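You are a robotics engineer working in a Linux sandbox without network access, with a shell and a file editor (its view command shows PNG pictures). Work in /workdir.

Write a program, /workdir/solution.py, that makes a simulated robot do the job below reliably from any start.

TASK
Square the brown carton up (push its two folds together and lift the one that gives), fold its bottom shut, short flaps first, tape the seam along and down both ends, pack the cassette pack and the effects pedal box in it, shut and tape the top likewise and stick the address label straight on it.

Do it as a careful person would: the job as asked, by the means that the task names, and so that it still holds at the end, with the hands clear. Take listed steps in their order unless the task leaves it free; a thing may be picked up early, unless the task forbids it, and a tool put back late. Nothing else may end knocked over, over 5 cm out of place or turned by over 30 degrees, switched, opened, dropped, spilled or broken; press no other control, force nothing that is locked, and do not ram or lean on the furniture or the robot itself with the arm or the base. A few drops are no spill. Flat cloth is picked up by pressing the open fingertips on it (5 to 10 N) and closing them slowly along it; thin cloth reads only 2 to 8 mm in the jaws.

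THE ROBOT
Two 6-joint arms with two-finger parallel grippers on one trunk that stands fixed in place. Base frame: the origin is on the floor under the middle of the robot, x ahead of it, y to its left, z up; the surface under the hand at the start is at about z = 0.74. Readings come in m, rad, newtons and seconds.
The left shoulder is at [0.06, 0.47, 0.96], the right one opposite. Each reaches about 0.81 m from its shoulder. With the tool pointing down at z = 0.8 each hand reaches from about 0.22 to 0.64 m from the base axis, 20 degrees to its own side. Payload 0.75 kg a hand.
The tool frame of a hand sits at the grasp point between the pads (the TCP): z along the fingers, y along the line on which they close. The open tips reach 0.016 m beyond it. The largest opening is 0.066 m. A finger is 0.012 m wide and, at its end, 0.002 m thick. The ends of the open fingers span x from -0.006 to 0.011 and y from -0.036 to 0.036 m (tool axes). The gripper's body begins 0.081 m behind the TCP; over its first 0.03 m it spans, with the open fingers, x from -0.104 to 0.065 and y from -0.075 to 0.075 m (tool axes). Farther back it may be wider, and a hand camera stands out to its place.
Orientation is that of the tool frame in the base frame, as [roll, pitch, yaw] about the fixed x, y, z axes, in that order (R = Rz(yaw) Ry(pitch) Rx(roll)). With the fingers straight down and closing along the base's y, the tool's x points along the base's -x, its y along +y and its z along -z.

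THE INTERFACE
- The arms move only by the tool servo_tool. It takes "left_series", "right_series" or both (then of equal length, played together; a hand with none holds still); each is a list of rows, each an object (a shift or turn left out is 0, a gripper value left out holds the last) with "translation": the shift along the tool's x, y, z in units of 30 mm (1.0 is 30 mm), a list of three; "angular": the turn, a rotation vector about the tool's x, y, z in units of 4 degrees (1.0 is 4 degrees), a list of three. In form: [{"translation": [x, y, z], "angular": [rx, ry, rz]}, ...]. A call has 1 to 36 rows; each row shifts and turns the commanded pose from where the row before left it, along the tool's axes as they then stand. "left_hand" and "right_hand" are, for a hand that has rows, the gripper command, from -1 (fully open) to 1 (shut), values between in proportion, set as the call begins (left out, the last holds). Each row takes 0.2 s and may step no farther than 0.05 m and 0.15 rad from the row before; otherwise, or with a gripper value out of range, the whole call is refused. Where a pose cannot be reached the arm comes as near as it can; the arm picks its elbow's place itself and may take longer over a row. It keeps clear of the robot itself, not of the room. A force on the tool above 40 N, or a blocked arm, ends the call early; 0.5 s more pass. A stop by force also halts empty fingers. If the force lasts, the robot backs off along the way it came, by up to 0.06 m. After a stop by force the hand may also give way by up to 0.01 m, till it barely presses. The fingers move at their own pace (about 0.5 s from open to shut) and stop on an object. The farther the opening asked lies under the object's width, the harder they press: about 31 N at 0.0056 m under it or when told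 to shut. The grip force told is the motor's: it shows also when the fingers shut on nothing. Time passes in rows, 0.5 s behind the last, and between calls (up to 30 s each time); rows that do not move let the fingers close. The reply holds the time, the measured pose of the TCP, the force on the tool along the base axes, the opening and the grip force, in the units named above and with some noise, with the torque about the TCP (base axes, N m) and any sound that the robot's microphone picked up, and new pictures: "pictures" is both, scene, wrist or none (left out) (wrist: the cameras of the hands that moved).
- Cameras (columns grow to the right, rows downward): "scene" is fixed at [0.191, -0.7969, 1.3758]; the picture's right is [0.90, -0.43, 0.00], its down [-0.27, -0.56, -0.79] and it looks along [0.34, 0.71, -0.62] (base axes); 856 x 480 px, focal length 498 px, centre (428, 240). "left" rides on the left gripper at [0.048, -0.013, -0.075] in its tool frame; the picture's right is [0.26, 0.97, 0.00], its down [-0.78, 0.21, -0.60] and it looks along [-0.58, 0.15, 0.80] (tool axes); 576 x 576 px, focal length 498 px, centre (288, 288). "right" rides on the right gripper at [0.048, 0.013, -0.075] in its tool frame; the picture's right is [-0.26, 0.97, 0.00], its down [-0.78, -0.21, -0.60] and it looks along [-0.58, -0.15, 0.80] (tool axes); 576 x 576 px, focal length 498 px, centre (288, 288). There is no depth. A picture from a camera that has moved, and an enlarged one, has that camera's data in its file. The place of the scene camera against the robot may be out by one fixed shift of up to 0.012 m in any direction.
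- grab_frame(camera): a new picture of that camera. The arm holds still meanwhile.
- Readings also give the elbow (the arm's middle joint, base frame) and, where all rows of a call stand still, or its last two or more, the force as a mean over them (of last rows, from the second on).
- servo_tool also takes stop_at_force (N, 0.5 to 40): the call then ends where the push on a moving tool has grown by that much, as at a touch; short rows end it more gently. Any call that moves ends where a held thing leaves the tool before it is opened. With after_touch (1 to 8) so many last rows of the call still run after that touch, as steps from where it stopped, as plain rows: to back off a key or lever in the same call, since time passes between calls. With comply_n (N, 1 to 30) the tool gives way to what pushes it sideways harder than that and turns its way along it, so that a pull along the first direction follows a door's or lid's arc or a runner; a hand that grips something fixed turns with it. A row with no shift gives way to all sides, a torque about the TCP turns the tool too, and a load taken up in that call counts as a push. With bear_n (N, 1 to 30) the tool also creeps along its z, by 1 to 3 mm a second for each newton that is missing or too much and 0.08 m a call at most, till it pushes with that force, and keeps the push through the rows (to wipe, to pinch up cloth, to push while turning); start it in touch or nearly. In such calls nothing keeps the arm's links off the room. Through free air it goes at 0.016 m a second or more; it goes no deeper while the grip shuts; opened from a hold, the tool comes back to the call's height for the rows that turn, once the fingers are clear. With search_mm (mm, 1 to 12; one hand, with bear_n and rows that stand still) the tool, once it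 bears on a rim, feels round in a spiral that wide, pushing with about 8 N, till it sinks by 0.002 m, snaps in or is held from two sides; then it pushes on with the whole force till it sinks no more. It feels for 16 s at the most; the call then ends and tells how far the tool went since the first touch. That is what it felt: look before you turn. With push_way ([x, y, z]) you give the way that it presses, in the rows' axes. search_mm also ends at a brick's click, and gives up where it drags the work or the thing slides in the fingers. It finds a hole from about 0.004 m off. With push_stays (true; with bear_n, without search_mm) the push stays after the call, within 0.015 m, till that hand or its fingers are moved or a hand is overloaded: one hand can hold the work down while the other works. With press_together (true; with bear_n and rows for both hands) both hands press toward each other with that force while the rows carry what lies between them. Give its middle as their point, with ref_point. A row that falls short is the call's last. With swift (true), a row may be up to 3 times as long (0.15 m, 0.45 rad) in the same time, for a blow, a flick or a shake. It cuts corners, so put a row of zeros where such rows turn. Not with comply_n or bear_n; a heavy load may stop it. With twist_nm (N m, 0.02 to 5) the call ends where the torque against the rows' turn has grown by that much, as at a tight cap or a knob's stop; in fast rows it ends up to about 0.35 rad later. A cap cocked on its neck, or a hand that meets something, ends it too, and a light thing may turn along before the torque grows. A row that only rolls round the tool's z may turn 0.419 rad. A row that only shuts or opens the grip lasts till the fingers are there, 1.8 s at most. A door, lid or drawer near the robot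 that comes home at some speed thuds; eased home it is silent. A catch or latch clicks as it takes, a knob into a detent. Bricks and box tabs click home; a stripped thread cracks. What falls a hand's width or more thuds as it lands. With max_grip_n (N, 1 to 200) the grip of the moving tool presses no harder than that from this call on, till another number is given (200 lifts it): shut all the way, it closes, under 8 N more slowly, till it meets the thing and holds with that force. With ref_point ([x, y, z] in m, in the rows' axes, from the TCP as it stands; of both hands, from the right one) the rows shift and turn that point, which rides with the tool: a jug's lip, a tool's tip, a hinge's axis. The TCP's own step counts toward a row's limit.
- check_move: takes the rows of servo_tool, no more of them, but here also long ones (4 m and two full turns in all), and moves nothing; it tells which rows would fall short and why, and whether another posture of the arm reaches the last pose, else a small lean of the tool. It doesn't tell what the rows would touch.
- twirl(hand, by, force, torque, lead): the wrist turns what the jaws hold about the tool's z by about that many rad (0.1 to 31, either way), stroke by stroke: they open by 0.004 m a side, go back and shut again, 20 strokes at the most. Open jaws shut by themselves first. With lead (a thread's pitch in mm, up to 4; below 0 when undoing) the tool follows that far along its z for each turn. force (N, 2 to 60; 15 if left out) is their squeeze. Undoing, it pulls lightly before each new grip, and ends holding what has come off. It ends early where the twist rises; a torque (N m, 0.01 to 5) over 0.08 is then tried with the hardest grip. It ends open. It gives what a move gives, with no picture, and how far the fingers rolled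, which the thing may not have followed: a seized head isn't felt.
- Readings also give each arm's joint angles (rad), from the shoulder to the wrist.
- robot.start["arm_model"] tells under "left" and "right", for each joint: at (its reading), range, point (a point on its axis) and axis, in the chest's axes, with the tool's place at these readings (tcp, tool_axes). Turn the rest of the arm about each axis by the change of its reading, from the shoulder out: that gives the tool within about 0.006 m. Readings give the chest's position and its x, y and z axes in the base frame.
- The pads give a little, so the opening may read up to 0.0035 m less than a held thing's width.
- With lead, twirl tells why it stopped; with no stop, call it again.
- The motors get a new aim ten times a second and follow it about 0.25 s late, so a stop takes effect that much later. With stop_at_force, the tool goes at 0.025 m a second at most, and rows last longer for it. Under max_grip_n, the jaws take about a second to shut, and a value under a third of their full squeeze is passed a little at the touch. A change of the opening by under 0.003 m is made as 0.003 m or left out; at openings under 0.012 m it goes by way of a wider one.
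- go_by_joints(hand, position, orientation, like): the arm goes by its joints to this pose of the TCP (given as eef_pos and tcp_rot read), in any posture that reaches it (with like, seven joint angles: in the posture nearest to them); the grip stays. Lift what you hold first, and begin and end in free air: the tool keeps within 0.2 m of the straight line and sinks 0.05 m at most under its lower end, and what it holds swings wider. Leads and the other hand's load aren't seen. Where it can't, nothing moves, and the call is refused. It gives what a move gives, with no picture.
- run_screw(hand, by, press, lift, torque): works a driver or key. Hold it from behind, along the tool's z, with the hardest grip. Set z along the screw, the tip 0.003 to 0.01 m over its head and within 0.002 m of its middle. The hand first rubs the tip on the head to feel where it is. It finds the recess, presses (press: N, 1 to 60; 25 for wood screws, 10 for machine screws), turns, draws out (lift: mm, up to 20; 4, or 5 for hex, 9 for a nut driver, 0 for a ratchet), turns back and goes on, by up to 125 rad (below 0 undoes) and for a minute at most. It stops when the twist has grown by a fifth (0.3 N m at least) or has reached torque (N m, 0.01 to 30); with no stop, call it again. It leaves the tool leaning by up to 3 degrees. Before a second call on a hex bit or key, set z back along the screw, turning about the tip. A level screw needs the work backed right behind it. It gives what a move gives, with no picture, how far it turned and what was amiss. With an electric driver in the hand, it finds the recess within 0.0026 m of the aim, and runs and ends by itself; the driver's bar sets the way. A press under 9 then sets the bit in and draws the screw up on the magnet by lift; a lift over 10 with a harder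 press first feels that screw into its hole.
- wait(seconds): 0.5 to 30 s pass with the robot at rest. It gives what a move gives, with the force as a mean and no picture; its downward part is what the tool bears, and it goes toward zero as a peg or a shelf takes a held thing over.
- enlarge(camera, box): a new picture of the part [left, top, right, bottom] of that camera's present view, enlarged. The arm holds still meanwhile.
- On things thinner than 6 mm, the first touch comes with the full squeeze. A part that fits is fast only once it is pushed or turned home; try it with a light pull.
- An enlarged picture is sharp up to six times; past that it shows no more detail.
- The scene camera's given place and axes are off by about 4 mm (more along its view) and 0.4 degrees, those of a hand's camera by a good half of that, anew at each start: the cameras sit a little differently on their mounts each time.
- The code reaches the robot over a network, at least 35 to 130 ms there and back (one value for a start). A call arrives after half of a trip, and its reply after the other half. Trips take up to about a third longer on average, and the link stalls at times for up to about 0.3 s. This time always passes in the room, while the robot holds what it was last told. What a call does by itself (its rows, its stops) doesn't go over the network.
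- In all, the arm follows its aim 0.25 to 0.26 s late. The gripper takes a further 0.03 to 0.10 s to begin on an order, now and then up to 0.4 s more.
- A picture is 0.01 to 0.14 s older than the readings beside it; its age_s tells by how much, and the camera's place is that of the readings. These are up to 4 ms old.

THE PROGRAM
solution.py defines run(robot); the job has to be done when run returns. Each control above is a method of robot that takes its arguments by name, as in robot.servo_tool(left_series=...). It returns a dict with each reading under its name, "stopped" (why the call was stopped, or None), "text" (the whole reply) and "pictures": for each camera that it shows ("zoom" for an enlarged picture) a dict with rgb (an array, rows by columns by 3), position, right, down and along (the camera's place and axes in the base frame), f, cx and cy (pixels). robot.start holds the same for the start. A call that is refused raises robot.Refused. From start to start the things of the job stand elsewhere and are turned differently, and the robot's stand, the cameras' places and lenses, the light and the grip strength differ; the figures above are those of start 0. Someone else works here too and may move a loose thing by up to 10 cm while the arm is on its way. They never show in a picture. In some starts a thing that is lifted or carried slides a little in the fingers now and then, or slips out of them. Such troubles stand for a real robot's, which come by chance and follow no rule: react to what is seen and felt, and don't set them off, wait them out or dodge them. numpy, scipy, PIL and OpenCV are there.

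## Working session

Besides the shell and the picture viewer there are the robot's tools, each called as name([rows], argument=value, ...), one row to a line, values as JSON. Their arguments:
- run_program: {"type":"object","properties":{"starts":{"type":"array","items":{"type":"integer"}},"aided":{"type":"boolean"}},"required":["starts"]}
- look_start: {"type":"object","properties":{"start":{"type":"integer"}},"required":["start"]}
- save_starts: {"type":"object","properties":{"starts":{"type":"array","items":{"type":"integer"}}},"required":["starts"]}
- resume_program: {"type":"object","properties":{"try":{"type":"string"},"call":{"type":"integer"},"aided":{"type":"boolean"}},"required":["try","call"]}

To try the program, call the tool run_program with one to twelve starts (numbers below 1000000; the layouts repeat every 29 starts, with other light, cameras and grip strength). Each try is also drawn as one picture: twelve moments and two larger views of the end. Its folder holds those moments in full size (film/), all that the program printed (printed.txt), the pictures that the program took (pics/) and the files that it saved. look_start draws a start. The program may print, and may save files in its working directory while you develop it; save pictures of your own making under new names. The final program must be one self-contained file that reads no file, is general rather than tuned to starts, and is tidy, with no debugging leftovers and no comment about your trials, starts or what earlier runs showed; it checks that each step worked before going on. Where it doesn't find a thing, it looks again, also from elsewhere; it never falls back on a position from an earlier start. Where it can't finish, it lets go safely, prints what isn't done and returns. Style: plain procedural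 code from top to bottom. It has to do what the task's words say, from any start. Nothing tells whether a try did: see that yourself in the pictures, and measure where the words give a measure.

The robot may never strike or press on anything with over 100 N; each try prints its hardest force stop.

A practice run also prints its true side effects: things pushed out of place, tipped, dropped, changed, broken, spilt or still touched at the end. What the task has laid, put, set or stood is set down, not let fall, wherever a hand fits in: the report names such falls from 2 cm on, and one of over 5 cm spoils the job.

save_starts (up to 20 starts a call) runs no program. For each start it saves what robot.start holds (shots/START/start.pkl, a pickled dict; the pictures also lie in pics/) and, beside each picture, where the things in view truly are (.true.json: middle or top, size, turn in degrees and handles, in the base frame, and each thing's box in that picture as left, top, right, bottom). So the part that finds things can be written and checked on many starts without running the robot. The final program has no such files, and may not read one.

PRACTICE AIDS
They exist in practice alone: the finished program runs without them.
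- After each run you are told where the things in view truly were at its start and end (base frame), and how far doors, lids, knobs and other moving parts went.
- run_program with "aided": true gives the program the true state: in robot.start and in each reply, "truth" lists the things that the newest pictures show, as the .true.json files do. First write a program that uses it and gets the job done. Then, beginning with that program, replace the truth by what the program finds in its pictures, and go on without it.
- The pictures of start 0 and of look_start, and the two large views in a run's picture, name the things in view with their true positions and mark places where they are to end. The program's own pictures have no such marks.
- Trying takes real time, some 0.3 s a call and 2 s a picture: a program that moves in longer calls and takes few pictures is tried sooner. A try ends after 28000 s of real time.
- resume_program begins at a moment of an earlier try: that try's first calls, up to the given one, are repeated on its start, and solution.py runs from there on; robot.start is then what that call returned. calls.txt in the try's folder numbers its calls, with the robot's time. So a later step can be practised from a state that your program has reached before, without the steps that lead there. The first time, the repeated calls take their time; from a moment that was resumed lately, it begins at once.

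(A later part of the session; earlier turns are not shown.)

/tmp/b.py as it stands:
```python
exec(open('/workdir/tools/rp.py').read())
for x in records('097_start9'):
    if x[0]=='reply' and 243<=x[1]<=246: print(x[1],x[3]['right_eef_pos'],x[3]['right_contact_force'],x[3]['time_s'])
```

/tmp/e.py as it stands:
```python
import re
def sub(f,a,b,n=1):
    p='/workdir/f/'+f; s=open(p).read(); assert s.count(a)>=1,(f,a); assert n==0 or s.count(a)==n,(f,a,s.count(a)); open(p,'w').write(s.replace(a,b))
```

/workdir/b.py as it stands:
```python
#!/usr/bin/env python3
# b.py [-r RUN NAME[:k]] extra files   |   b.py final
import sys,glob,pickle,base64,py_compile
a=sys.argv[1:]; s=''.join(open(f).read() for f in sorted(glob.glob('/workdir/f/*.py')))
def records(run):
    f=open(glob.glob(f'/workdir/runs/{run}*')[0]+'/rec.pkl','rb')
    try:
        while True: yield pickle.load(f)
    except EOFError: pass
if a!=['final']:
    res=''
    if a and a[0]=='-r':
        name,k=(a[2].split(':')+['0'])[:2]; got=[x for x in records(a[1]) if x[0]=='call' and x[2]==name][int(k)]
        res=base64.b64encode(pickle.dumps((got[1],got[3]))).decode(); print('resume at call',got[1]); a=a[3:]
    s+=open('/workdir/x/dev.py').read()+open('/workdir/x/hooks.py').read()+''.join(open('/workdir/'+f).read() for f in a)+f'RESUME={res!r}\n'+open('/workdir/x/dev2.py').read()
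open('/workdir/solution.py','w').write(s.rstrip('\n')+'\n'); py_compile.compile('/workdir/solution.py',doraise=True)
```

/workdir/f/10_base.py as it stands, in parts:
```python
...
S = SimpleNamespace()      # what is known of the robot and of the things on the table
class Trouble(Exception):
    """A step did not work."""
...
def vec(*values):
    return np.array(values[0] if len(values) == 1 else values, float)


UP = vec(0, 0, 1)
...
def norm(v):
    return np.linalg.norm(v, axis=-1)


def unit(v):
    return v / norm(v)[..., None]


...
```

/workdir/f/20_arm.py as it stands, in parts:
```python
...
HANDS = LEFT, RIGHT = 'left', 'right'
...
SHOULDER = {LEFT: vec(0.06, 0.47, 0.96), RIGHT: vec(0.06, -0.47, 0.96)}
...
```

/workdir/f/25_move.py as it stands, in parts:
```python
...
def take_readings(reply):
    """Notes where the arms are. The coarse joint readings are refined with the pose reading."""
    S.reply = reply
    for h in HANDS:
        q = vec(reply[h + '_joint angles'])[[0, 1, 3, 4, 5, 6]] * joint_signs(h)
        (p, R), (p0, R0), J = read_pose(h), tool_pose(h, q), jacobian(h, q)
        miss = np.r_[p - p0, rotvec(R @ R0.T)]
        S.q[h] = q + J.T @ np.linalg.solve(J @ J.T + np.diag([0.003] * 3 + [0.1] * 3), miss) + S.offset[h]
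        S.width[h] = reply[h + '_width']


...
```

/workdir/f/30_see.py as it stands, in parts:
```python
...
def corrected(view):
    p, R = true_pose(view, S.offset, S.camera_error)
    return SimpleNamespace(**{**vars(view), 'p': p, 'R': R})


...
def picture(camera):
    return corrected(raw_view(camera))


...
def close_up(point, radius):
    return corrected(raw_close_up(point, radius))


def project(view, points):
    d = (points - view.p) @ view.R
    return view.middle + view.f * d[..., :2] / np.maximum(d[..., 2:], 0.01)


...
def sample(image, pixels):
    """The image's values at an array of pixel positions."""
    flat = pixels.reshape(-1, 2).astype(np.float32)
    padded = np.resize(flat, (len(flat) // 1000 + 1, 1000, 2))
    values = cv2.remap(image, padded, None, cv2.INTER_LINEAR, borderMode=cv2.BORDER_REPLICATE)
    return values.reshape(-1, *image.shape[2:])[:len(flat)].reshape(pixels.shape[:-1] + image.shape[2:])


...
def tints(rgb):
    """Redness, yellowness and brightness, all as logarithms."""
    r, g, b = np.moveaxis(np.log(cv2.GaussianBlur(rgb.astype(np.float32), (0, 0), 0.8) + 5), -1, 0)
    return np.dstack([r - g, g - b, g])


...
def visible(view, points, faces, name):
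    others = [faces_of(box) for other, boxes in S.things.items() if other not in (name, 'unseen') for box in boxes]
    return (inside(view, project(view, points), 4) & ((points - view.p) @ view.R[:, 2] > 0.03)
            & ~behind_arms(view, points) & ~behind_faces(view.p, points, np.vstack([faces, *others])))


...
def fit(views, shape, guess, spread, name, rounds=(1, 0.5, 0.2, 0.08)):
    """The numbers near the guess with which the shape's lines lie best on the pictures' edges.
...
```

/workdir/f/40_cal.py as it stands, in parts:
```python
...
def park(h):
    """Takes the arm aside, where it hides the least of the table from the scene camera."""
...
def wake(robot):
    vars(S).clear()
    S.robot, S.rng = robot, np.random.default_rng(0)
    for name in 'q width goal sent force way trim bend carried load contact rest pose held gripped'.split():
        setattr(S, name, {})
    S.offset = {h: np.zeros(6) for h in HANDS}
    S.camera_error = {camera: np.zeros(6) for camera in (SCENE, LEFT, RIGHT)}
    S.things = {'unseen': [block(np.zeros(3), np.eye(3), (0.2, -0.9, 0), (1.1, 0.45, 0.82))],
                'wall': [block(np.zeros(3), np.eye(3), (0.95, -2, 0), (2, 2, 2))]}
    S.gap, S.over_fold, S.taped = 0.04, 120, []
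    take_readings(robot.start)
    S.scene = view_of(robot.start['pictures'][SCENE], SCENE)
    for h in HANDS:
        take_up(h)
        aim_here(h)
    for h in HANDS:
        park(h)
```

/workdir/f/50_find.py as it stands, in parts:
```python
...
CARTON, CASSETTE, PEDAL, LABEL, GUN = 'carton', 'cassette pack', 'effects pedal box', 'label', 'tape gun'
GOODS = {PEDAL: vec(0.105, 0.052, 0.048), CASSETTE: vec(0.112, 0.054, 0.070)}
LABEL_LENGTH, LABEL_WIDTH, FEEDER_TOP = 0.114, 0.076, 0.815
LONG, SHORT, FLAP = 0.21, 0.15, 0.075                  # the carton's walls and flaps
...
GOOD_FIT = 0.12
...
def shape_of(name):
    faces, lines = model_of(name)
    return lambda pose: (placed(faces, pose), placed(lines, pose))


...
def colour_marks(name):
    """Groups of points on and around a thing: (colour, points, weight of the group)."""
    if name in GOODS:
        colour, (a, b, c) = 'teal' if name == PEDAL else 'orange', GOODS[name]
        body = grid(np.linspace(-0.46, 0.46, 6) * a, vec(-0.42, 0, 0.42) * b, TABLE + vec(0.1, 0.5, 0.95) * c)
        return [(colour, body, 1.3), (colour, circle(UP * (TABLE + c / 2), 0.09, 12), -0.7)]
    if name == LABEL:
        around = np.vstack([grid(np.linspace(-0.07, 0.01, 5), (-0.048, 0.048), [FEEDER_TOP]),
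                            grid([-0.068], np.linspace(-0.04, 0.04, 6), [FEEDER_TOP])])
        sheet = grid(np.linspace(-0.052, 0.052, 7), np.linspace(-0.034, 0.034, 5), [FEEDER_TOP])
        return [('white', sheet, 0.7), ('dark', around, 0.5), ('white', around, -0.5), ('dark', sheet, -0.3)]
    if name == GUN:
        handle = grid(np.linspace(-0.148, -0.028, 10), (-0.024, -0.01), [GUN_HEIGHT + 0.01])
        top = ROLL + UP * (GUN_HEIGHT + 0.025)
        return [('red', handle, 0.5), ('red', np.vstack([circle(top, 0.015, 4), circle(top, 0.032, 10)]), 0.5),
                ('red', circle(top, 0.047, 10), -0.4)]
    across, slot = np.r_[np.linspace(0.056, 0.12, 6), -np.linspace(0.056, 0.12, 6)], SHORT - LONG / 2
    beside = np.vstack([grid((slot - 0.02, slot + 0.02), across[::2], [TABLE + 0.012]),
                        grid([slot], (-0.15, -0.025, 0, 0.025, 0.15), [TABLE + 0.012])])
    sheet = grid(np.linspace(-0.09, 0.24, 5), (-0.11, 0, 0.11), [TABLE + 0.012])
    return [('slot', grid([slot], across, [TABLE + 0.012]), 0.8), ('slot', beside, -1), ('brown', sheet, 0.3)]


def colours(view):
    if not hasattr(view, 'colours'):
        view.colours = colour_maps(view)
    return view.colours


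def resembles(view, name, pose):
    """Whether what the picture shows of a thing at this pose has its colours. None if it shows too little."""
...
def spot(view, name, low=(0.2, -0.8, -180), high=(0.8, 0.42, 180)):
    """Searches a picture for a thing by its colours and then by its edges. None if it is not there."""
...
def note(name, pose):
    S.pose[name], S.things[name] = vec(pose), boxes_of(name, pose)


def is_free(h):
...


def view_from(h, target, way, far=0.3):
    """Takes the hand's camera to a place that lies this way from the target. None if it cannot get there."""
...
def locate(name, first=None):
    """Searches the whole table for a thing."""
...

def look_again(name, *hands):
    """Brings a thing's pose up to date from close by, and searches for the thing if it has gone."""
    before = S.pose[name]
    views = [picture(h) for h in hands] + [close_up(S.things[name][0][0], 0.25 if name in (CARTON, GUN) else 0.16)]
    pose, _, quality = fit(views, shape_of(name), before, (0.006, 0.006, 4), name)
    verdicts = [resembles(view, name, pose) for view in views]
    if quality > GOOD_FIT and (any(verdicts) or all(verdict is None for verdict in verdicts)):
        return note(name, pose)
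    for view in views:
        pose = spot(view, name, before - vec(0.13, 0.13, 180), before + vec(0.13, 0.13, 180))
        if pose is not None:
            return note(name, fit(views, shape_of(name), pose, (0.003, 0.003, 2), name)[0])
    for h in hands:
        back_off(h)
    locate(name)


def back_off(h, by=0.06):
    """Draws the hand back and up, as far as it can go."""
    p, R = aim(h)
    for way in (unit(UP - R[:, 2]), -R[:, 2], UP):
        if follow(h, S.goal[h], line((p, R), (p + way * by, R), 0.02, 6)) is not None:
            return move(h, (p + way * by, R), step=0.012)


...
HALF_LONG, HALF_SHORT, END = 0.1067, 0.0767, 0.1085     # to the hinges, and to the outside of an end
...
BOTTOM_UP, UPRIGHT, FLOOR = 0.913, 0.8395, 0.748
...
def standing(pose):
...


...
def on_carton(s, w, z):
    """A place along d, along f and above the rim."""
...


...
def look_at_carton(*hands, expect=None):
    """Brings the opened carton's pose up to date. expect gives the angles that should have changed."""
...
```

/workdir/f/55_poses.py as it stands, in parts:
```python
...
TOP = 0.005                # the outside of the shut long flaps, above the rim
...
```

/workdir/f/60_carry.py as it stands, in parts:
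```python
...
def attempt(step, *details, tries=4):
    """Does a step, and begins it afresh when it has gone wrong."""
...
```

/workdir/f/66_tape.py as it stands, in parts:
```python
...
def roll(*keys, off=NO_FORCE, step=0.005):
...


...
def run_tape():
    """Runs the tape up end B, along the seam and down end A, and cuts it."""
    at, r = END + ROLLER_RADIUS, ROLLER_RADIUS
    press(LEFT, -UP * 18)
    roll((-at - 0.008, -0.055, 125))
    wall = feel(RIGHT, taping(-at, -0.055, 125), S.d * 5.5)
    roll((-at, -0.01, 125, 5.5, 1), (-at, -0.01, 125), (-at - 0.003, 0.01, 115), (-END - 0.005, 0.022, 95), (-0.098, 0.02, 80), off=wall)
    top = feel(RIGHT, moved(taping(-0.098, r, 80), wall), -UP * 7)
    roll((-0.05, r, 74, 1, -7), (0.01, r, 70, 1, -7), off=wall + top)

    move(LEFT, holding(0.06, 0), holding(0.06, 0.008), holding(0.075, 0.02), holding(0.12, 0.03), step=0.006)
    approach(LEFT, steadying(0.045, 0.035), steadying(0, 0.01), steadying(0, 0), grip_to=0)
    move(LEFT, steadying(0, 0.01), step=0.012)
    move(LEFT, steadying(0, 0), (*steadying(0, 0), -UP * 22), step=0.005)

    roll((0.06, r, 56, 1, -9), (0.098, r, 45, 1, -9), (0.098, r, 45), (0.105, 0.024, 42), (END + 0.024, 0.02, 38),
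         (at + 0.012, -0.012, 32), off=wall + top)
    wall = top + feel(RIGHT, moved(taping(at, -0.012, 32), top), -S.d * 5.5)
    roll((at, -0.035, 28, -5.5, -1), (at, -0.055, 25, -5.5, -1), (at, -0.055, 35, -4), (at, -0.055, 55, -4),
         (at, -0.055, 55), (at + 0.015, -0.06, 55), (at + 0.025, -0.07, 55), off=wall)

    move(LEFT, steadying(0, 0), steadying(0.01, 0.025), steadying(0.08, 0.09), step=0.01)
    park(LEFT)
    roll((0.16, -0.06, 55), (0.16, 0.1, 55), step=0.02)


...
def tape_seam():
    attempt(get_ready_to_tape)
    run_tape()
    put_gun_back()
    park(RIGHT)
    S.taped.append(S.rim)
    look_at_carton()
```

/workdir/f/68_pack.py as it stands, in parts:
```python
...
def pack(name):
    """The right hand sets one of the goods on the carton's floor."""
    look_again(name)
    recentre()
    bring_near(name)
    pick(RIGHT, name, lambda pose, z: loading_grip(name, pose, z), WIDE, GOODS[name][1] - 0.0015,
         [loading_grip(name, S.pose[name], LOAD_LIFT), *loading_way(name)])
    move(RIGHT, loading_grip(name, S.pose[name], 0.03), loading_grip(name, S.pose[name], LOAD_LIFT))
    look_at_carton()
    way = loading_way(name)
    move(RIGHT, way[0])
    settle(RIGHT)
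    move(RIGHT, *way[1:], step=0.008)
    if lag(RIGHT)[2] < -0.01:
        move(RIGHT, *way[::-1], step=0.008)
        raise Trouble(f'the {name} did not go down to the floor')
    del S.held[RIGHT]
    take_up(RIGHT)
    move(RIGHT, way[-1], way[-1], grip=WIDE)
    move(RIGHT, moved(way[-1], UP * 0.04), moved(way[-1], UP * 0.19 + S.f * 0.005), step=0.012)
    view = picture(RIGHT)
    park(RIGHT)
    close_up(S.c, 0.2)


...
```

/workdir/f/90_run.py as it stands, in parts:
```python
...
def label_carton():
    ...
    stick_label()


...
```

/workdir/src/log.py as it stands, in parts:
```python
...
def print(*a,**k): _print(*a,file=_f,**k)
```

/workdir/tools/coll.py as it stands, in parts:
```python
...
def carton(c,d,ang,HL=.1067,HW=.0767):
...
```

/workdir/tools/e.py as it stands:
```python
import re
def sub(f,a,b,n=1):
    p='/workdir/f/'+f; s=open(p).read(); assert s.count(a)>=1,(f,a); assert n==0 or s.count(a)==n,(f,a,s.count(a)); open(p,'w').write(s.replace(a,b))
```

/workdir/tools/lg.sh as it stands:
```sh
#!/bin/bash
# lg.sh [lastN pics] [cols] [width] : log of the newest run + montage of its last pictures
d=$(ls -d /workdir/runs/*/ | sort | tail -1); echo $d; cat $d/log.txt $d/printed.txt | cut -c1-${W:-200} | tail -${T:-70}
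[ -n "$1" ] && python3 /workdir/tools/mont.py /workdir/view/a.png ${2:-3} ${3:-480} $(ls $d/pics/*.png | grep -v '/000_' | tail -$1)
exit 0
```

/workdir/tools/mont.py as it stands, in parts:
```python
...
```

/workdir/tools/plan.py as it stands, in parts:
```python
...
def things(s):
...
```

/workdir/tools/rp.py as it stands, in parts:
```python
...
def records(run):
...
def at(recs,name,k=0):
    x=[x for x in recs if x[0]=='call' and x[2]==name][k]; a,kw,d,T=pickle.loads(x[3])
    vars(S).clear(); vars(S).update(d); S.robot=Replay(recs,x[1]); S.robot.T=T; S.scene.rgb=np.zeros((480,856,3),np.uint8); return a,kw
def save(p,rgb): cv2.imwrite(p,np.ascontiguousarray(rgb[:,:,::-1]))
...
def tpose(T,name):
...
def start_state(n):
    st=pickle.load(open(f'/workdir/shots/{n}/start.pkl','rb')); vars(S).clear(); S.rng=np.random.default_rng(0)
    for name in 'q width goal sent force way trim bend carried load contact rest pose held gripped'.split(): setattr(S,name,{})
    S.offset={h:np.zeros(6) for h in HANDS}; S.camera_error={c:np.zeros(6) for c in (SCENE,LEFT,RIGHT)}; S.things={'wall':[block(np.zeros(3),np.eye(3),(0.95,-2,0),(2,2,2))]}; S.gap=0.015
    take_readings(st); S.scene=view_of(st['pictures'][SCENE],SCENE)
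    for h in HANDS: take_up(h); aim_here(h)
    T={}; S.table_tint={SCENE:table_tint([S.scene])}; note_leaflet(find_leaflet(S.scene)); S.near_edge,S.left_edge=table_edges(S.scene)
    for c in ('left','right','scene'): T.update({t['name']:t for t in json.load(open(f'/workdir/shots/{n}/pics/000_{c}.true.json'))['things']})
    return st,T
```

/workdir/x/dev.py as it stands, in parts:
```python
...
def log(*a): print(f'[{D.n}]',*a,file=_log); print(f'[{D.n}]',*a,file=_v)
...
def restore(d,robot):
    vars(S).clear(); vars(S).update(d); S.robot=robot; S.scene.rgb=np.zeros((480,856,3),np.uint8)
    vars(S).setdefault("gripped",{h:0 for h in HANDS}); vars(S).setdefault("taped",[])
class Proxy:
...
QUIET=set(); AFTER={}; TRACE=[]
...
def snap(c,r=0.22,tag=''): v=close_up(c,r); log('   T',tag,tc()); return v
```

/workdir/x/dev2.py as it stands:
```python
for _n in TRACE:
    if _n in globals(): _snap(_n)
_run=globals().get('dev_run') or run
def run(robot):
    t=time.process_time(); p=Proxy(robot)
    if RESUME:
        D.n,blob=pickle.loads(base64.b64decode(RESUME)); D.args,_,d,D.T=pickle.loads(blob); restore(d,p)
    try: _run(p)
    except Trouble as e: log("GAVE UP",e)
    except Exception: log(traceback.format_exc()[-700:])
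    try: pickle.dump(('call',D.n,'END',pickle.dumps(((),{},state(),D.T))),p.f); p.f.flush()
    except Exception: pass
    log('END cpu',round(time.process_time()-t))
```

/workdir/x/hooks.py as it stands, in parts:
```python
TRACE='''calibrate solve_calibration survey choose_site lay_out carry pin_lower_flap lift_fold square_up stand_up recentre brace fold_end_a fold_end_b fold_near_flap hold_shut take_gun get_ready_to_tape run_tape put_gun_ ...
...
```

View /workdir/view/a.png

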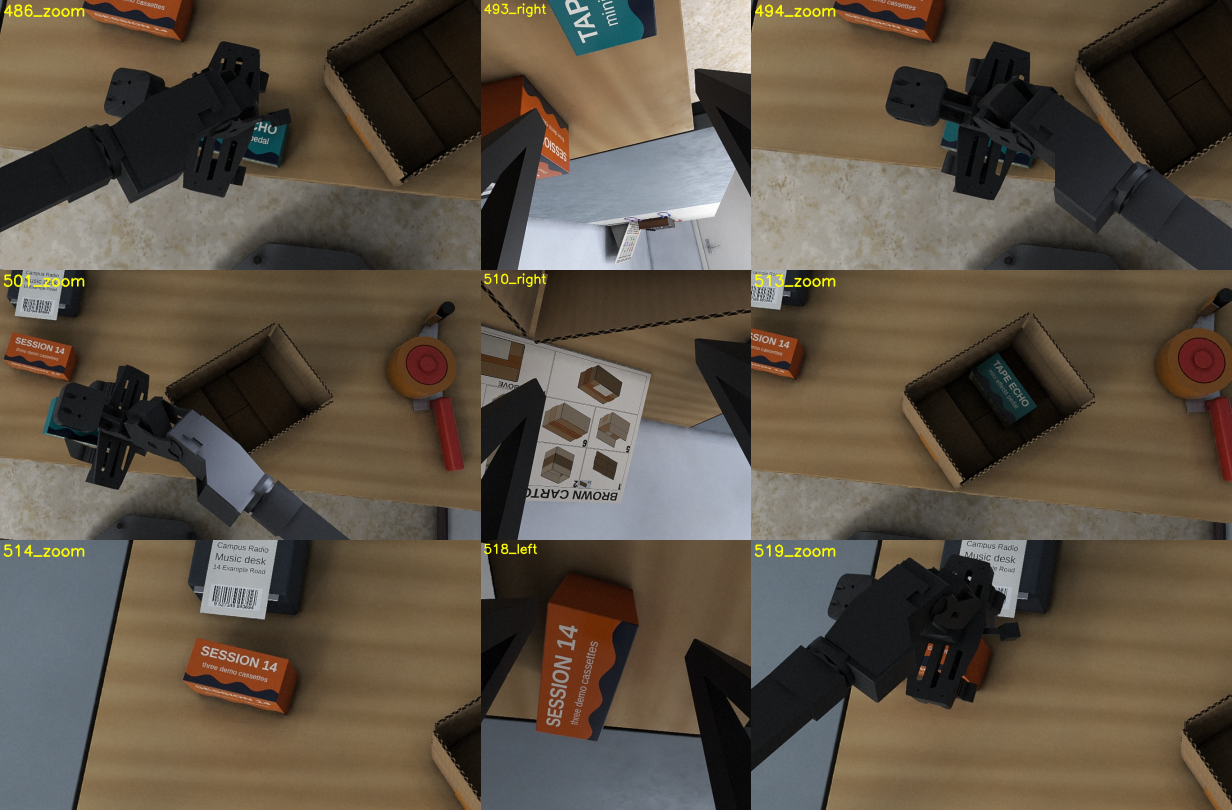

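```bash
cd /workdir; cat runs/09*/log.txt runs/10*/log.txt | grep ' see ' | awk '{print $3, $NF}' | sort | awk '{a[$1]=a[$1]" "$2} END{for(k in a)print k,a[k]}' | sed 's/ q0\./ /g'; cat runs/09*/log.txt runs/10*/log.txt | grep ' carton \[' | grep -o 'q0\.[0-9]*' | sort | tr '\n' ' ' | sed 's/q0\.//g'; echo; cat runs/09*/log.txt runs/10*/log.txt | grep -E 'gun psi' | grep -o 'q0\.[0-9]*' | sort | tr '\n' ' ' | sed 's/q0\.//g'; ls runs | tail -15; cat tools/top.py | head -30
```

```text
tape  32 33
cassette  12 29 31 33
carton  15 15 15 16 23 23 23 25 26 28 28 29 30 30 31
effects  24 34 34 34 35 35 35 38 38 39 40 41 43 44 46
15 15 15 16 20 20 20 21 21 21 21 21 22 22 23 23 23 23 23 24 24 25 25 25 26 27 28 28 28 29 29 30 30 30 31 31 31 31 32 32 32 32 32 34 35 35 35 36 
27 29 29 40 40 092_start16
092_start20
092_start9
093_start16
094_start20
094_start9
095_start9
096_start9
097_start20
097_start9
098_start20
099_start9
100_start9
101_start9
102_start9
exec(open('/workdir/tools/rp.py').read())
LAYOUTS=pickle.load(open('/workdir/view/layouts.pkl','rb'))
def lpose(n,k):
    l=LAYOUTS[n]; t=l['truth'][k]; return t if t is not None else l['found'][k]
def topview(things,edges,title='',extra=()):
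    K=300; im=np.full((225,390,3),255,np.uint8); px=lambda p:(int((0.48-p[1])*K),int((0.93-p[0])*K))
    cv2.line(im,px((edges[0],-0.9)),px((edges[0],edges[1])),(0,0,0)); cv2.line(im,px((edges[0],edges[1])),px((1,edges[1])),(0,0,0))
    col={CARTON:(160,110,50),CASSETTE:(255,120,0),PEDAL:(0,150,150),LABEL:(60,60,200),GUN:(220,0,0)}
    for k,bs in things.items():
        for m,R,h in bs:
            if k in ('wall','unseen'): continue
            P=vec([m+R@(h*s) for s in product((1,-1),repeat=3)]); H=cv2.convexHull(np.array([px(p) for p in P])); cv2.polylines(im,[H],True,col.get(k,(120,120,120)),1)
    for a,b,c in extra: cv2.line(im,px(a),px(b),c,1)
    cv2.putText(im,title,(3,14),0,0.5,(0,0,0)); cv2.rectangle(im,(0,0),(389,224),(200,200,200)); return im
```

```bash
cd /workdir; cat > /tmp/q.py <<'E'
exec(open('/workdir/tools/rp.py').read())
recs=records('100')
for x in recs:
    if x[0]=='reply' and x[3].get('heard'): print(x[1],x[2],x[3]['heard'])
print([k for k in recs[3][3]] if recs[3][0]=='reply' else [k for k in recs[4][3]])
print([(x[1],x[2]) for x in recs if x[0]=='call' and x[2] not in ('look_again','look_at_carton','feel','see_gun')])
E
python3 /tmp/q.py; grep -n "run_tape" runs/100_start9/verbose.txt | cut -c1-170; grep -n " roll " runs/100_start9/verbose.txt | cut -c1-170
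```

```text
345 servo_tool rip, rip
347 servo_tool rip
349 servo_tool rip, rip, rip
357 servo_tool rip, rip, rip, rip, rip
359 servo_tool rip
361 servo_tool rip, snap
['stopped', 'text', 'time_s', 'left_eef_pos', 'left_tcp_rot', 'left_contact_force', 'left_mean force', 'left_torque', 'left_width', 'left_gripper_force', 'left_joint angles', 'left_elbow', 'right_eef_pos', 'right_tcp_rot', 'right_contact_force', 'right_mean force', 'right_torque', 'right_width', 'right_gripper_force', 'right_joint angles', 'right_elbow', "right joints allow a turn about the tool's z of", 'chest position', 'chest axes', 'truth', 'pictures']
[(226, 'fold_end_a'), (226, 'recentre'), (226, 'brace'), (255, 'fold_end_b'), (288, 'fold_near_flap'), (306, 'get_ready_to_tape'), (306, 'hold_shut'), (317, 'take_gun'), (317, 'pick'), (339, 'run_tape'), (368, 'put_gun_back'), (376, 'set_down'), (388, 'turn_over'), (415, 'pack'), (416, 'recentre'), (416, 'bring_near'), (416, 'carry'), (416, 'pick'), (425, 'set_down'), (435, 'carry'), (435, 'pick'), (446, 'set_down'), (459, 'carry'), (459, 'pick'), (471, 'set_down'), (483, 'END')]
106:[339] > run_tape
107:[340]     run_tape 2107 l [ 0.407 -0.081  0.935] lag [ 0.3 -2.9 -0.2] F [  0.   0. -18.] [ 3. -6. 21.] w 50.0
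123:[350]     run_tape 2114 l [ 0.368 -0.038  0.966] lag [-0.4  0.4 -0.8] F [0. 0. 0.] [ 4. -7.  0.] w 50.0
125:[355]     run_tape 2116 l [ 0.45  -0.055  0.938] lag [ 0.7  0.4 -0.5] F [0. 0. 0.] [-7.  6. -0.] w 0.0
126:[356]     run_tape 2117 l [ 0.45  -0.055  0.933] lag [ 0.7  0.7 -5.8] F [  0.   0. -22.] [ 0. -0. 29.] w 0.0
136:[363]     run_tape 2125 l [0.457 0.024 1.018] lag [-0.9  1.1 -0.4] F [0. 0. 0.] [ 7. -5. -0.] w 0.0
101:[335]     roll 2082 r [ 0.628 -0.336  0.997] lag [1.4 1.  2.5] F [0. 0. 0.] [-9.  0. -5.] w 21.8
108:[341]     roll 2082 r [ 0.624 -0.331  0.99 ] lag [-0.8  0.1  4. ] F [0. 0. 0.] [ 9. -1. -4.] w 21.8
115:[346]     roll 2082 r [ 0.516 -0.205  1.121] lag [ 0.9 -0.8  4.6] F [0. 0. 0.] [ 6.  3. -3.] w 21.8
122:[349]     roll 2082 r [ 0.423 -0.1    1.115] lag [ 1.7 -1.4  0.7] F [-1.  1. -7.] [-2. -4.  1.] w 21.8
128:[358]     roll 2082 r [0.273 0.074 1.033] lag [ 1.1 -0.4  1.9] F [0. 0. 0.] [ 1.  1. -2.] w 21.8
135:[362]     roll 2082 r [0.306 0.037 1.019] lag [ 0.7 -0.3  0.6] F [0. 0. 0.] [-1. -8. -6.] w 21.9
137:[367]     roll 2082 r [0.296 0.049 1.187] lag [ 0.2 -1.9  2.7] F [0. 0. 0.] [ -1. -10. -10.] w 21.9
142:[371]     roll 2082 r [ 0.467 -0.143  1.235] lag [-2.8 -0.3  2.6] F [0. 0. 0.] [-0.  0. -7.] w 21.9
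```

```bash
cd /workdir; cat > /tmp/p.py <<'E'
exec(open('/workdir/tools/e.py').read())
s=open('/workdir/f/50_find.py').read()
a=s.index("def look_again(name"); b=s.index("def back_off(")
s=s[:a]+'''def look_again(name, *hands):
    """Brings a thing's pose up to date from close by, and searches for the thing if it has gone."""
    def refit(guess, spread):
        pose, score, quality = fit(views, shape_of(name), guess, spread, name)
        verdicts = [resembles(view, name, pose) for view in views]
        agreed = any(verdicts) or all(verdict is None for verdict in verdicts)
        return score * agreed, quality * agreed, pose

    before, span = S.pose[name], vec(0.13, 0.13, 180)
    views = [picture(h) for h in hands] + [close_up(S.things[name][0][0], 0.25 if name in (CARTON, GUN) else 0.16)]
    found = [refit(before, (0.006, 0.006, 4))]
    if found[0][1] < 2 * GOOD_FIT:
        spotted = [spot(view, name, before - span, before + span) for view in views]
        found += [refit(pose, (0.003, 0.003, 2)) for pose in spotted if pose is not None]
    _, quality, pose = max(found, key=lambda option: option[0])
    if quality > (GOOD_FIT if name == CARTON else 1.5 * GOOD_FIT):
        return note(name, pose)
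    for h in hands:
        back_off(h)
    locate(name)


'''+s[b:]
s+='''

def carton_views(point, way):
    """Pictures of a place on the carton: from the scene camera, then from the free hands."""
    if unit(corrected(S.scene).p - point) @ unit(way) > 0.3:
        yield close_up(point, 0.15)
    for h in sorted(HANDS, key=lambda h: norm(point + way - SHOULDER[h])):
        view = view_from(h, point, unit(way) + 0.5 * UP, 0.28) if is_free(h) else None
        if view:
            yield view


def colours_at(points, way, colours_of):
    """The colours at those of the points on the carton that can be seen from this way."""
    for view in carton_views(points.mean(0), way):
        seen = visible(view, points, standing(S.pose[CARTON])[0], CARTON)
        if seen.mean() > 0.7:
            return sample(colours_of(view), project(view, points)), seen
    raise Trouble('no camera can see that part of the carton')
'''
open('/workdir/f/50_find.py','w').write(s)
E
python3 /tmp/p.py; cat > /tmp/q.py <<'E'
exec(open('/workdir/tools/rp.py').read())
recs=records('102'); at(recs,'look_again',5)
print([ (i,x[1],pickle.loads(x[3])[0]) for i,x in enumerate([x for x in recs if x[0]=='call' and x[2]=='look_again'])])
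look_again(CASSETTE,LEFT); print(S.pose[CASSETTE],tpose(S.robot.T,CASSETTE))
E
python3 /tmp/q.py
```

```text
[(0, 415, ('effects pedal box',)), (1, 419, ('effects pedal box', 'left')), (2, 431, ('effects pedal box', 'left')), (3, 439, ('effects pedal box', 'right')), (4, 459, ('cassette pack',)), (5, 463, ('cassette pack', 'left'))]
[ 0.521  0.286 82.284] [  0.522   0.3   -97.   ]
```

```bash
cd /workdir; cat > /tmp/p.py <<'E'
exec(open('/workdir/tools/e.py').read())
s=open('/workdir/f/50_find.py').read()
a=s.index("def carton_views(")
s=s[:a]+'''def carton_views(point, way):
    """Pictures of a place on the carton that faces this way: from the scene camera, then from the free hands."""
    if unit(corrected(S.scene).p - point) @ way > 0.3:
        yield close_up(point, 0.15)
    for h in sorted(HANDS, key=lambda h: norm(point + way - SHOULDER[h])):
        view = view_from(h, point, way + 0.7 * UP, 0.28) if is_free(h) else None
        if view:
            yield view


def sight_of(points, way):
    """A picture that shows most of these points on the carton, and which of them it shows."""
    for view in carton_views(points.mean(0), way):
        seen = visible(view, points, standing(S.pose[CARTON])[0], CARTON)
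        if seen.mean() > 0.7:
            return view, seen
    raise Trouble('no camera can see that part of the carton')


def patch(s, w, z):
    return vec([on_carton(*point) for point in product(s, w, z)])


def is_packed(name):
    """Whether the colour of one of the goods shows inside the carton."""
    top = FLOOR + GOODS[name][2] - S.rim
    points = patch(np.linspace(-0.09, 0.09, 19), np.linspace(-0.06, 0.06, 13), [top])
    view, seen = sight_of(points, UP)
    return sample(colours(view)[COLOUR[name]], project(view, points[seen])).sum() > 12


def tape_share(points, way):
    """How much of a line of points on the carton is yellower than the card on both sides of it."""
    rows = vec([points + S.f * w for w in (-0.045, 0, 0.045)])
    view, seen = sight_of(rows.reshape(-1, 3), way)
    seen, yellow = seen.reshape(3, -1), sample(tints(view.rgb)[..., 1], project(view, rows))
    return (yellow[1][seen[1]] > np.median(yellow[::2][seen[::2]]) + 0.15).mean()


def tape_shares():
    """How much tape there is along the seam and down each end."""
    along, down = np.linspace(-0.095, 0.095, 12), np.linspace(-0.03, -0.008, 5)
    shares = [tape_share(patch(along, (-0.008, 0.008), [TOP]), UP)]
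    return shares + [tape_share(patch([END * side], (-0.008, 0.008), down), S.d * side) for side in (1, -1)]
'''
open('/workdir/f/50_find.py','w').write(s)
sub('50_find.py',"colour, (a, b, c) = 'teal' if name == PEDAL else 'orange', GOODS[name]","colour, (a, b, c) = COLOUR[name], GOODS[name]")
sub('50_find.py',"LABEL_LENGTH, LABEL_WIDTH, FEEDER_TOP","COLOUR = {PEDAL: 'teal', CASSETTE: 'orange'}\nLABEL_LENGTH, LABEL_WIDTH, FEEDER_TOP")
sub('25_move.py',"    S.reply = reply\n","    S.reply = reply\n    S.heard += reply.get('heard') or ''\n")
sub('40_cal.py',"S.gap, S.over_fold, S.taped = 0.04, 120, []","S.gap, S.over_fold, S.taped, S.heard = 0.04, 120, [], ''")
sub('66_tape.py',"""    roll((at, -0.035, 28, -5.5, -1), (at, -0.055, 25, -5.5, -1), (at, -0.055, 35, -4), (at, -0.055, 55, -4),
         (at, -0.055, 55), (at + 0.015, -0.06, 55), (at + 0.025, -0.07, 55), off=wall)
""","""    S.heard = ''
    roll((at, -0.035, 28, -5.5, -1), (at, -0.055, 25, -5.5, -1), (at, -0.055, 35, -4), (at, -0.055, 55, -4), off=wall)
    if 'snap' not in S.heard:
        roll((at, -0.06, 65, -4), (at, -0.06, 55, -4), off=wall)
    roll((at, -0.055, 55), (at + 0.015, -0.06, 55), (at + 0.025, -0.07, 55), off=wall)
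    if 'snap' not in S.heard:
        raise Trouble('the tape was not cut')
""")
sub('66_tape.py',"""    S.taped.append(S.rim)
    look_at_carton()
""","""    S.taped.append(S.rim)
    look_at_carton()
    if min(tape_shares()) < 0.5:
        S.taped.remove(S.rim)
        raise Trouble('the tape does not lie along the seam and down both ends')
""")
sub('68_pack.py',"""    view = picture(RIGHT)
    park(RIGHT)
    close_up(S.c, 0.2)
""","""    park(RIGHT)
    look_at_carton()
    if not is_packed(name):
        locate(name)
        raise Trouble(f'the {name} is not in the carton')
""")
E
python3 /tmp/p.py
sed -i 's/vars(S).setdefault("taped",\[\])/vars(S).setdefault("taped",[]); vars(S).setdefault("heard","")/' x/dev.py
sed -i "s/    vars(S).clear(); vars(S).update(d); S.robot=Replay/    vars(S).clear(); vars(S).update(d); vars(S).setdefault('heard',''); S.robot=Replay/; s/S.gap=0.015$/S.gap=0.015; S.heard=''; S.taped=[]/" tools/rp.py
cat >> x/hooks.py <<'E'
def _val(tag):
    def f(r,*a,**k): log('      ',tag,np.round(r,2)); return r
    return f
AFTER.update(tape_shares=_val('tape'),is_packed=_val('packed')); TRACE+=['tape_shares','is_packed']; QUIET|={'tape_shares','is_packed'}
E
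cat > x/a.py <<'E'
def dev_run(robot):
    for name in GOODS: attempt(pack,name,tries=3)
    attempt(fold_end_a,tries=1)
    attempt(fold_end_b,tries=1)
    attempt(fold_near_flap,tries=1)
    tape_seam()
    label_carton(); snap(S.c); view_from(LEFT,S.c,UP+S.d,0.25)
E
./b.py -r 100_start9 pack x/a.py
```

```text
resume at call 415
```

resume_program(try="100_start9", call=415, aided=true)

```text
start 9: the program ran to its end; ended at 802 s after 47 calls; force stops 0; side effects: none; picture: runs/103_start9/film.png
truly, at the start (base frame, m): brown carton middle [0.49, -0.055, 0.742], turned -90.0 degrees; cassette pack middle [0.548, 0.108, 0.775], turned 164.0 degrees; brown carton inside top [0.445, -0.055, 0.818], turned -90.0 degrees; effects pedal box middle [0.387, 0.18, 0.764], turned -94.0 degrees; address label middle [0.62, 0.24, 0.815], turned -90.0 degrees; brown carton back bottom flap middle [0.401, -0.205, 0.751], turned to 0.0 degrees (shut 90.0, open 0.0); brown carton front bottom flap middle [0.401, -0.055, 0.742], turned to 0.0 degrees (shut 90.0, open 0.0); brown carton back wall middle [0.49, -0.205, 0.751], turned to 178.0 degrees (shut 90.0, open 0.0); brown carton left bottom flap middle [0.405, -0.025, 0.748], turned to 0.0 degrees (shut 90.0, open 0.0); brown carton left wall middle [0.49, -0.025, 0.748], turned to 2.0 degrees (shut 90.0, open 0.0); brown carton back top flap middle [0.579, -0.205, 0.751], turned to 0.0 degrees (shut 90.0, open 0.0); brown carton front top flap middle [0.579, -0.055, 0.742], turned to 0.0 degrees (shut 90.0, open 0.0); brown carton left top flap middle [0.575, -0.025, 0.748], turned to 0.0 degrees (shut 90.0, open 0.0); label feeder middle [0.646, 0.24, 0.777], turned -90.0 degrees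; red tape gun middle [0.529, -0.486, 0.769], turned 10.0 degrees
truly, at the end (base frame, m): brown carton middle [0.384, -0.191, 0.792], turned 128.0 degrees; cassette pack middle [0.501, 0.226, 0.775], turned -97.0 degrees; brown carton inside top [0.445, -0.144, 0.748], turned 128.0 degrees; effects pedal box middle [0.482, -0.162, 0.771], turned -142.0 degrees; address label middle [0.62, 0.24, 0.815], turned -90.0 degrees; red tape gun middle [0.525, -0.489, 0.769], turned 11.0 degrees; brown carton left top flap middle [0.508, -0.226, 0.877], turned to 0.0 degrees (shut 90.0, open 0.0); brown carton front top flap middle [0.384, -0.191, 0.881], turned to 0.4 degrees (shut 90.0, open 0.0); label feeder middle [0.646, 0.24, 0.777], turned -90.0 degrees; brown carton left wall middle [0.508, -0.226, 0.792], turned to 87.7 degrees (shut 90.0, open 0.0)
truly, parts that move: brown carton back bottom flap turns from 90 (shut) to 0 (open) degrees: 0 at the start, 0 to 90.3 on the way, 90.3 at the end; brown carton front bottom flap turns from 90 (shut) to 0 (open) degrees: 0 at the start, 0 to 90.3 on the way, 90.3 at the end; brown carton back wall turns from 90 (shut) to 0 (open) degrees: 178 at the start, 92.3 to 178 on the way, 92.3 at the end; brown carton left bottom flap turns from 90 (shut) to 0 (open) degrees: 0 at the start, 0 to 90 on the way, 89.9 at the end; brown carton left wall turns from 90 (shut) to 0 (open) degrees: 2 at the start, 2 to 87.7 on the way, 87.7 at the end; brown carton back top flap turns from 90 (shut) to 0 (open) degrees: 0 at the start, 0 to 0.9 on the way, 0.9 at the end; brown carton front top flap turns from 90 (shut) to 0 (open) degrees: 0 at the start, 0 to 0.4 on the way, 0.4 at the end; brown carton left top flap turns from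 90 (shut) to 0 (open) degrees: 0 at the start, 0 to 0 on the way, 0 at the end
```

```bash
cd /workdir; tools/lg.sh 9
```

```text
/workdir/runs/103_start9/
[415] > pack effects pedal box
[416]       see effects  [  0.388   0.18  -93.691] err [1.1 0.4 0.3] q0.34
[416]  > recentre
[416]  > bring_near effects pedal box
[416]   > carry effects pedal box
[421]       see effects  [  0.389   0.18  -93.783] err [ 1.8 -0.1  0.2] q0.36
[436]       see effects  [ 0.364  0.084 83.993] err [ 1.5  0.3 -0. ] q0.38
[444]       see effects  [ 0.363  0.082 82.953] err [ 0.9 -1.6 -1. ] q0.44
[450]       carton [ 0.443 -0.14 ] [128.   2.   4.   2.  -0.  -1.] q0.24 -
[461]       carton [ 0.443 -0.139] [128.   1.   3.   2.  -0.   0.] q0.20 err [-2.  5.] -0 z0.792 tilt90 lw88 f0 l0 bNone rNone
    return _wrapfunc(a, 'round', decimals=decimals, out=out)
    return _wrapit(obj, method, *args, **kwds)
    result = getattr(arr, method)(*args, **kwds)
numpy._core._exceptions._UFuncOutputCastingError: Cannot cast ufunc 'multiply' output from dtype('float64') to dtype('bool') with casting rule 'same_kind'

[462] END cpu 8
```

```bash
cd /workdir; sed -i 's/np.round(r,2)); return r/np.round(np.array(r,float),2)); return r/' x/hooks.py; ./b.py -r 100_start9 pack x/a.py
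```

```text
resume at call 415
```

resume_program(try="100_start9", call=415, aided=true)

```text
start 9: the program ran to its end; ended at 1282 s after 327 calls; force stops 0; side effects: none; picture: runs/104_start9/film.png
truly, at the start (base frame, m): brown carton middle [0.49, -0.055, 0.742], turned -90.0 degrees; cassette pack middle [0.548, 0.108, 0.775], turned 164.0 degrees; brown carton inside top [0.445, -0.055, 0.818], turned -90.0 degrees; effects pedal box middle [0.387, 0.18, 0.764], turned -94.0 degrees; address label middle [0.62, 0.24, 0.815], turned -90.0 degrees; brown carton back bottom flap middle [0.401, -0.205, 0.751], turned to 0.0 degrees (shut 90.0, open 0.0); brown carton front bottom flap middle [0.401, -0.055, 0.742], turned to 0.0 degrees (shut 90.0, open 0.0); brown carton back wall middle [0.49, -0.205, 0.751], turned to 178.0 degrees (shut 90.0, open 0.0); brown carton left bottom flap middle [0.405, -0.025, 0.748], turned to 0.0 degrees (shut 90.0, open 0.0); brown carton left wall middle [0.49, -0.025, 0.748], turned to 2.0 degrees (shut 90.0, open 0.0); brown carton back top flap middle [0.579, -0.205, 0.751], turned to 0.0 degrees (shut 90.0, open 0.0); brown carton front top flap middle [0.579, -0.055, 0.742], turned to 0.0 degrees (shut 90.0, open 0.0); brown carton left top flap middle [0.575, -0.025, 0.748], turned to 0.0 degrees (shut 90.0, open 0.0); label feeder middle [0.646, 0.24, 0.777], turned -90.0 degrees; red tape gun middle [0.529, -0.486, 0.769], turned 10.0 degrees
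truly, at the end (base frame, m): brown carton middle [0.388, -0.183, 0.792], turned 127.0 degrees; address label middle [0.424, -0.162, 0.845], turned -143.0 degrees; brown carton right top flap middle [0.408, -0.081, 0.833], turned to 99.0 degrees (shut 90.0, open 0.0); brown carton right wall middle [0.386, -0.051, 0.792], turned to 89.3 degrees (shut 90.0, open 0.0); brown carton back top flap middle [0.48, -0.113, 0.843], turned to 90.2 degrees (shut 90.0, open 0.0); brown carton front top flap middle [0.419, -0.161, 0.843], turned to 90.2 degrees (shut 90.0, open 0.0); brown carton back wall middle [0.511, -0.09, 0.792], turned to 90.7 degrees (shut 90.0, open 0.0); brown carton left top flap middle [0.49, -0.192, 0.839], turned to 89.9 degrees (shut 90.0, open 0.0); brown carton left wall middle [0.513, -0.223, 0.792], turned to 89.3 degrees (shut 90.0, open 0.0); red tape gun middle [0.525, -0.491, 0.769], turned 10.0 degrees; label feeder middle [0.646, 0.24, 0.777], turned -90.0 degrees
truly, parts that move: brown carton back bottom flap turns from 90 (shut) to 0 (open) degrees: 0 at the start, 0 to 90.3 on the way, 90 at the end; brown carton front bottom flap turns from 90 (shut) to 0 (open) degrees: 0 at the start, 0 to 90.3 on the way, 90 at the end; brown carton back wall turns from 90 (shut) to 0 (open) degrees: 178 at the start, 90.7 to 178 on the way, 90.7 at the end; brown carton left bottom flap turns from 90 (shut) to 0 (open) degrees: 0 at the start, 0 to 90 on the way, 89.7 at the end; brown carton left wall turns from 90 (shut) to 0 (open) degrees: 2 at the start, 2 to 89.3 on the way, 89.3 at the end; brown carton back top flap turns from 90 (shut) to 0 (open) degrees: 0 at the start, -1 to 90.3 on the way, 90.2 at the end; brown carton front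 top flap turns from 90 (shut) to 0 (open) degrees: 0 at the start, 0 to 90.4 on the way, 90.2 at the end; brown carton left top flap turns from 90 (shut) to 0 (open) degrees: 0 at the start, 0 to 105 on the way, 89.9 at the end
Trying again, since the cassette pack is not where it was.
```

```bash
cd /workdir; tools/lg.sh 9
```

```text
/workdir/runs/104_start9/
[463]  > recentre
[463]  > bring_near cassette pack
[463]   > carry cassette pack
[469]      > locate cassette pack
[473]       see cassette [  0.527   0.312 -97.706] err [0.5 0.7 0.3] q0.20
[473]     TROUBLE the cassette pack is not where it was ['pick:1767', 'reach_for:1748']
[473] > let_go
[475] > check_table
[477]       carton [ 0.443 -0.139] [128.   2.   4.   2.  -1.  -2.] q0.20 err [-1.  4.] 0 z0.792 tilt90 lw88 f0 l0 bNone rNone
[477] > pack cassette pack
[478]       see cassette [  0.527   0.312 -97.951] err [0.5 0.9 0. ] q0.31
[478]  > recentre
[478]  > bring_near cassette pack
[478]   > carry cassette pack
[483]       see cassette [  0.526   0.312 -97.95 ] err [0.3 0.8 0.1] q0.28
[495]       see cassette [ 0.371  0.088 71.328] err [0.6 0.3 0.3] q0.31
[503]       see cassette [ 0.368  0.087 70.526] err [-2.4 -1.2 -0.5] q0.39
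[512]       carton [ 0.444 -0.139] [128.   2.   3.   1.  -0.  -1.] q0.22 -
[521]       carton [ 0.447 -0.137] [127.   2.   4.   2.  -3.  -1.] q0.17 err [-2.  5.] 1 z0.792 tilt90 lw88 f0 l0 bNone rNone
[522]        packed 1.0
[522] > fold_end_a
[522]  > recentre
[522]  > brace
[527]       carton [ 0.45  -0.135] [127.   2.  -1.   2.   0.   1.] q0.19 err [2. 7.] 1 z0.792 tilt90 lw88 f0 l0 b-1 r0
[542]   !! servo_tool stopped in row 1 (left hand): the held thing left the tool; the commanded pose is now the measured one []
[545]   !! servo_tool stopped in row 1 (left hand): the held thing left the tool; the commanded pose is now the measured one []
[552]       carton [ 0.453 -0.134] [126.   2.   0.  99.  -0.   1.] q0.19 err [2. 5.] 0 z0.792 tilt90 lw88 f0 l0 b-1 r99
[552] > fold_end_b
[557]       carton [ 0.451 -0.136] [127.   2.   2.  95.  -2.  -0.] q0.25 err [0. 2.] 1 z0.792 tilt90 lw88 f0 l0 b-1 r99
[588]       carton [ 0.451 -0.135] [126.   3.   3.  99.  44.  85.] q0.25 err [1. 4.] -0 z0.792 tilt90 lw88 f0 l84 b42 r99
[588] > fold_near_flap
[592]       carton [ 0.45  -0.136] [126.   2.   1.  97.  42.  85.] q0.27 err [0. 3.] 0 z0.792 tilt90 lw88 f0 l84 b42 r99
[604]       carton [ 0.453 -0.138] [127.   0.  45.  99.  40. 113.] q0.27 err [1. 1.] -0 z0.792 tilt90 lw89 f44 l87 b40 r99
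[604] > tape_seam
[604]  > get_ready_to_tape
[604]   > hold_shut
[610]       carton [ 0.453 -0.137] [127.   1.  46.  97.  39. 119.] q0.30 err [2. 2.] -0 z0.792 tilt90 lw89 f44 l87 b40 r99
[615]       carton [ 0.453 -0.137] [127.   1.  85.  97.  96. 118.] q0.29 err [2. 2.] 0 z0.792 tilt90 lw89 f90 l90 b90 r99
[615]   > take_gun
[620]       see tape gun [ 0.528 -0.488 10.693] err [ 2.8  0.7 -0.3] q0.32
[627]       gun psi 41.1 [144.  31. 118.] q0.40 err [3. 3. 1.]
[631]       gun psi 39.5 [143.  33. 116.] q0.29 err [ 2.  3. -2.]
[638]       gun psi 40.0 [143.  32. 118.] q0.30 err [ 3.  2. -2.]
[638]  > run_tape
[641]   !! servo_tool  ['heard: rip']
[642]       feel right [-0.6  0.8  0. ] lag [ 0.9  0.2 -1.1]
[643]   !! servo_tool  ['heard: snap, rip, rip']
[645]   !! servo_tool  ['heard: rip']
[646]       feel right [ 0.   0.  -0.8] lag [ 2.5  0.5 -0. ]
[647]   !! servo_tool  ['heard: rip, rip, rip']
[654]   !! servo_tool  ['heard: rip']
[655]   !! servo_tool  ['heard: rip, rip, rip, rip']
[657]   !! servo_tool  ['heard: rip']
[658]       feel right [ 1.1 -1.4  0. ] lag [ 2.8  3.2 -0.9]
[659]   !! servo_tool  ['heard: rip, rip, snap, rip, snap']
[665]  > put_gun_back
[667]       gun psi 38.7 [148.  30. 115.] q0.22 err [-0.  4.  4.]
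[673]       gun psi 53.4 [122.  32. 153.] q0.38 err [4. 3. 3.]
[682]       see tape gun [ 0.527 -0.491 10.497] err [2.1 0.2 0.5] q0.31
[685]       carton [ 0.453 -0.138] [127.   0.  90.  90.  90.  90.] q0.16 err [2. 0.] 0 z0.792 tilt90 lw89 fNone l90 bNone rNone
[694]        tape [1. 1. 1.]
[694] > label_carton
[694]  > take_label
[695]       see label [  0.62    0.241 180.097] err [-0.3  1.2  0.1] q0.62
[700]       see label [  0.618   0.242 180.187] err [-1.7  1.6  0.2] q0.51
[706]  > stick_label
[707]       carton [ 0.453 -0.138] [127.   0.  90.  90.  90.  90.] q0.17 err [2. 0.] 0 z0.792 tilt90 lw89 f90 l90 b90 r99
[738]    T  [0.388, -0.183, 0.792] yaw 127.0 tilt 90 lt=90 lw=89
[742] END cpu 54
Trying again, since the cassette pack is not where it was.
```

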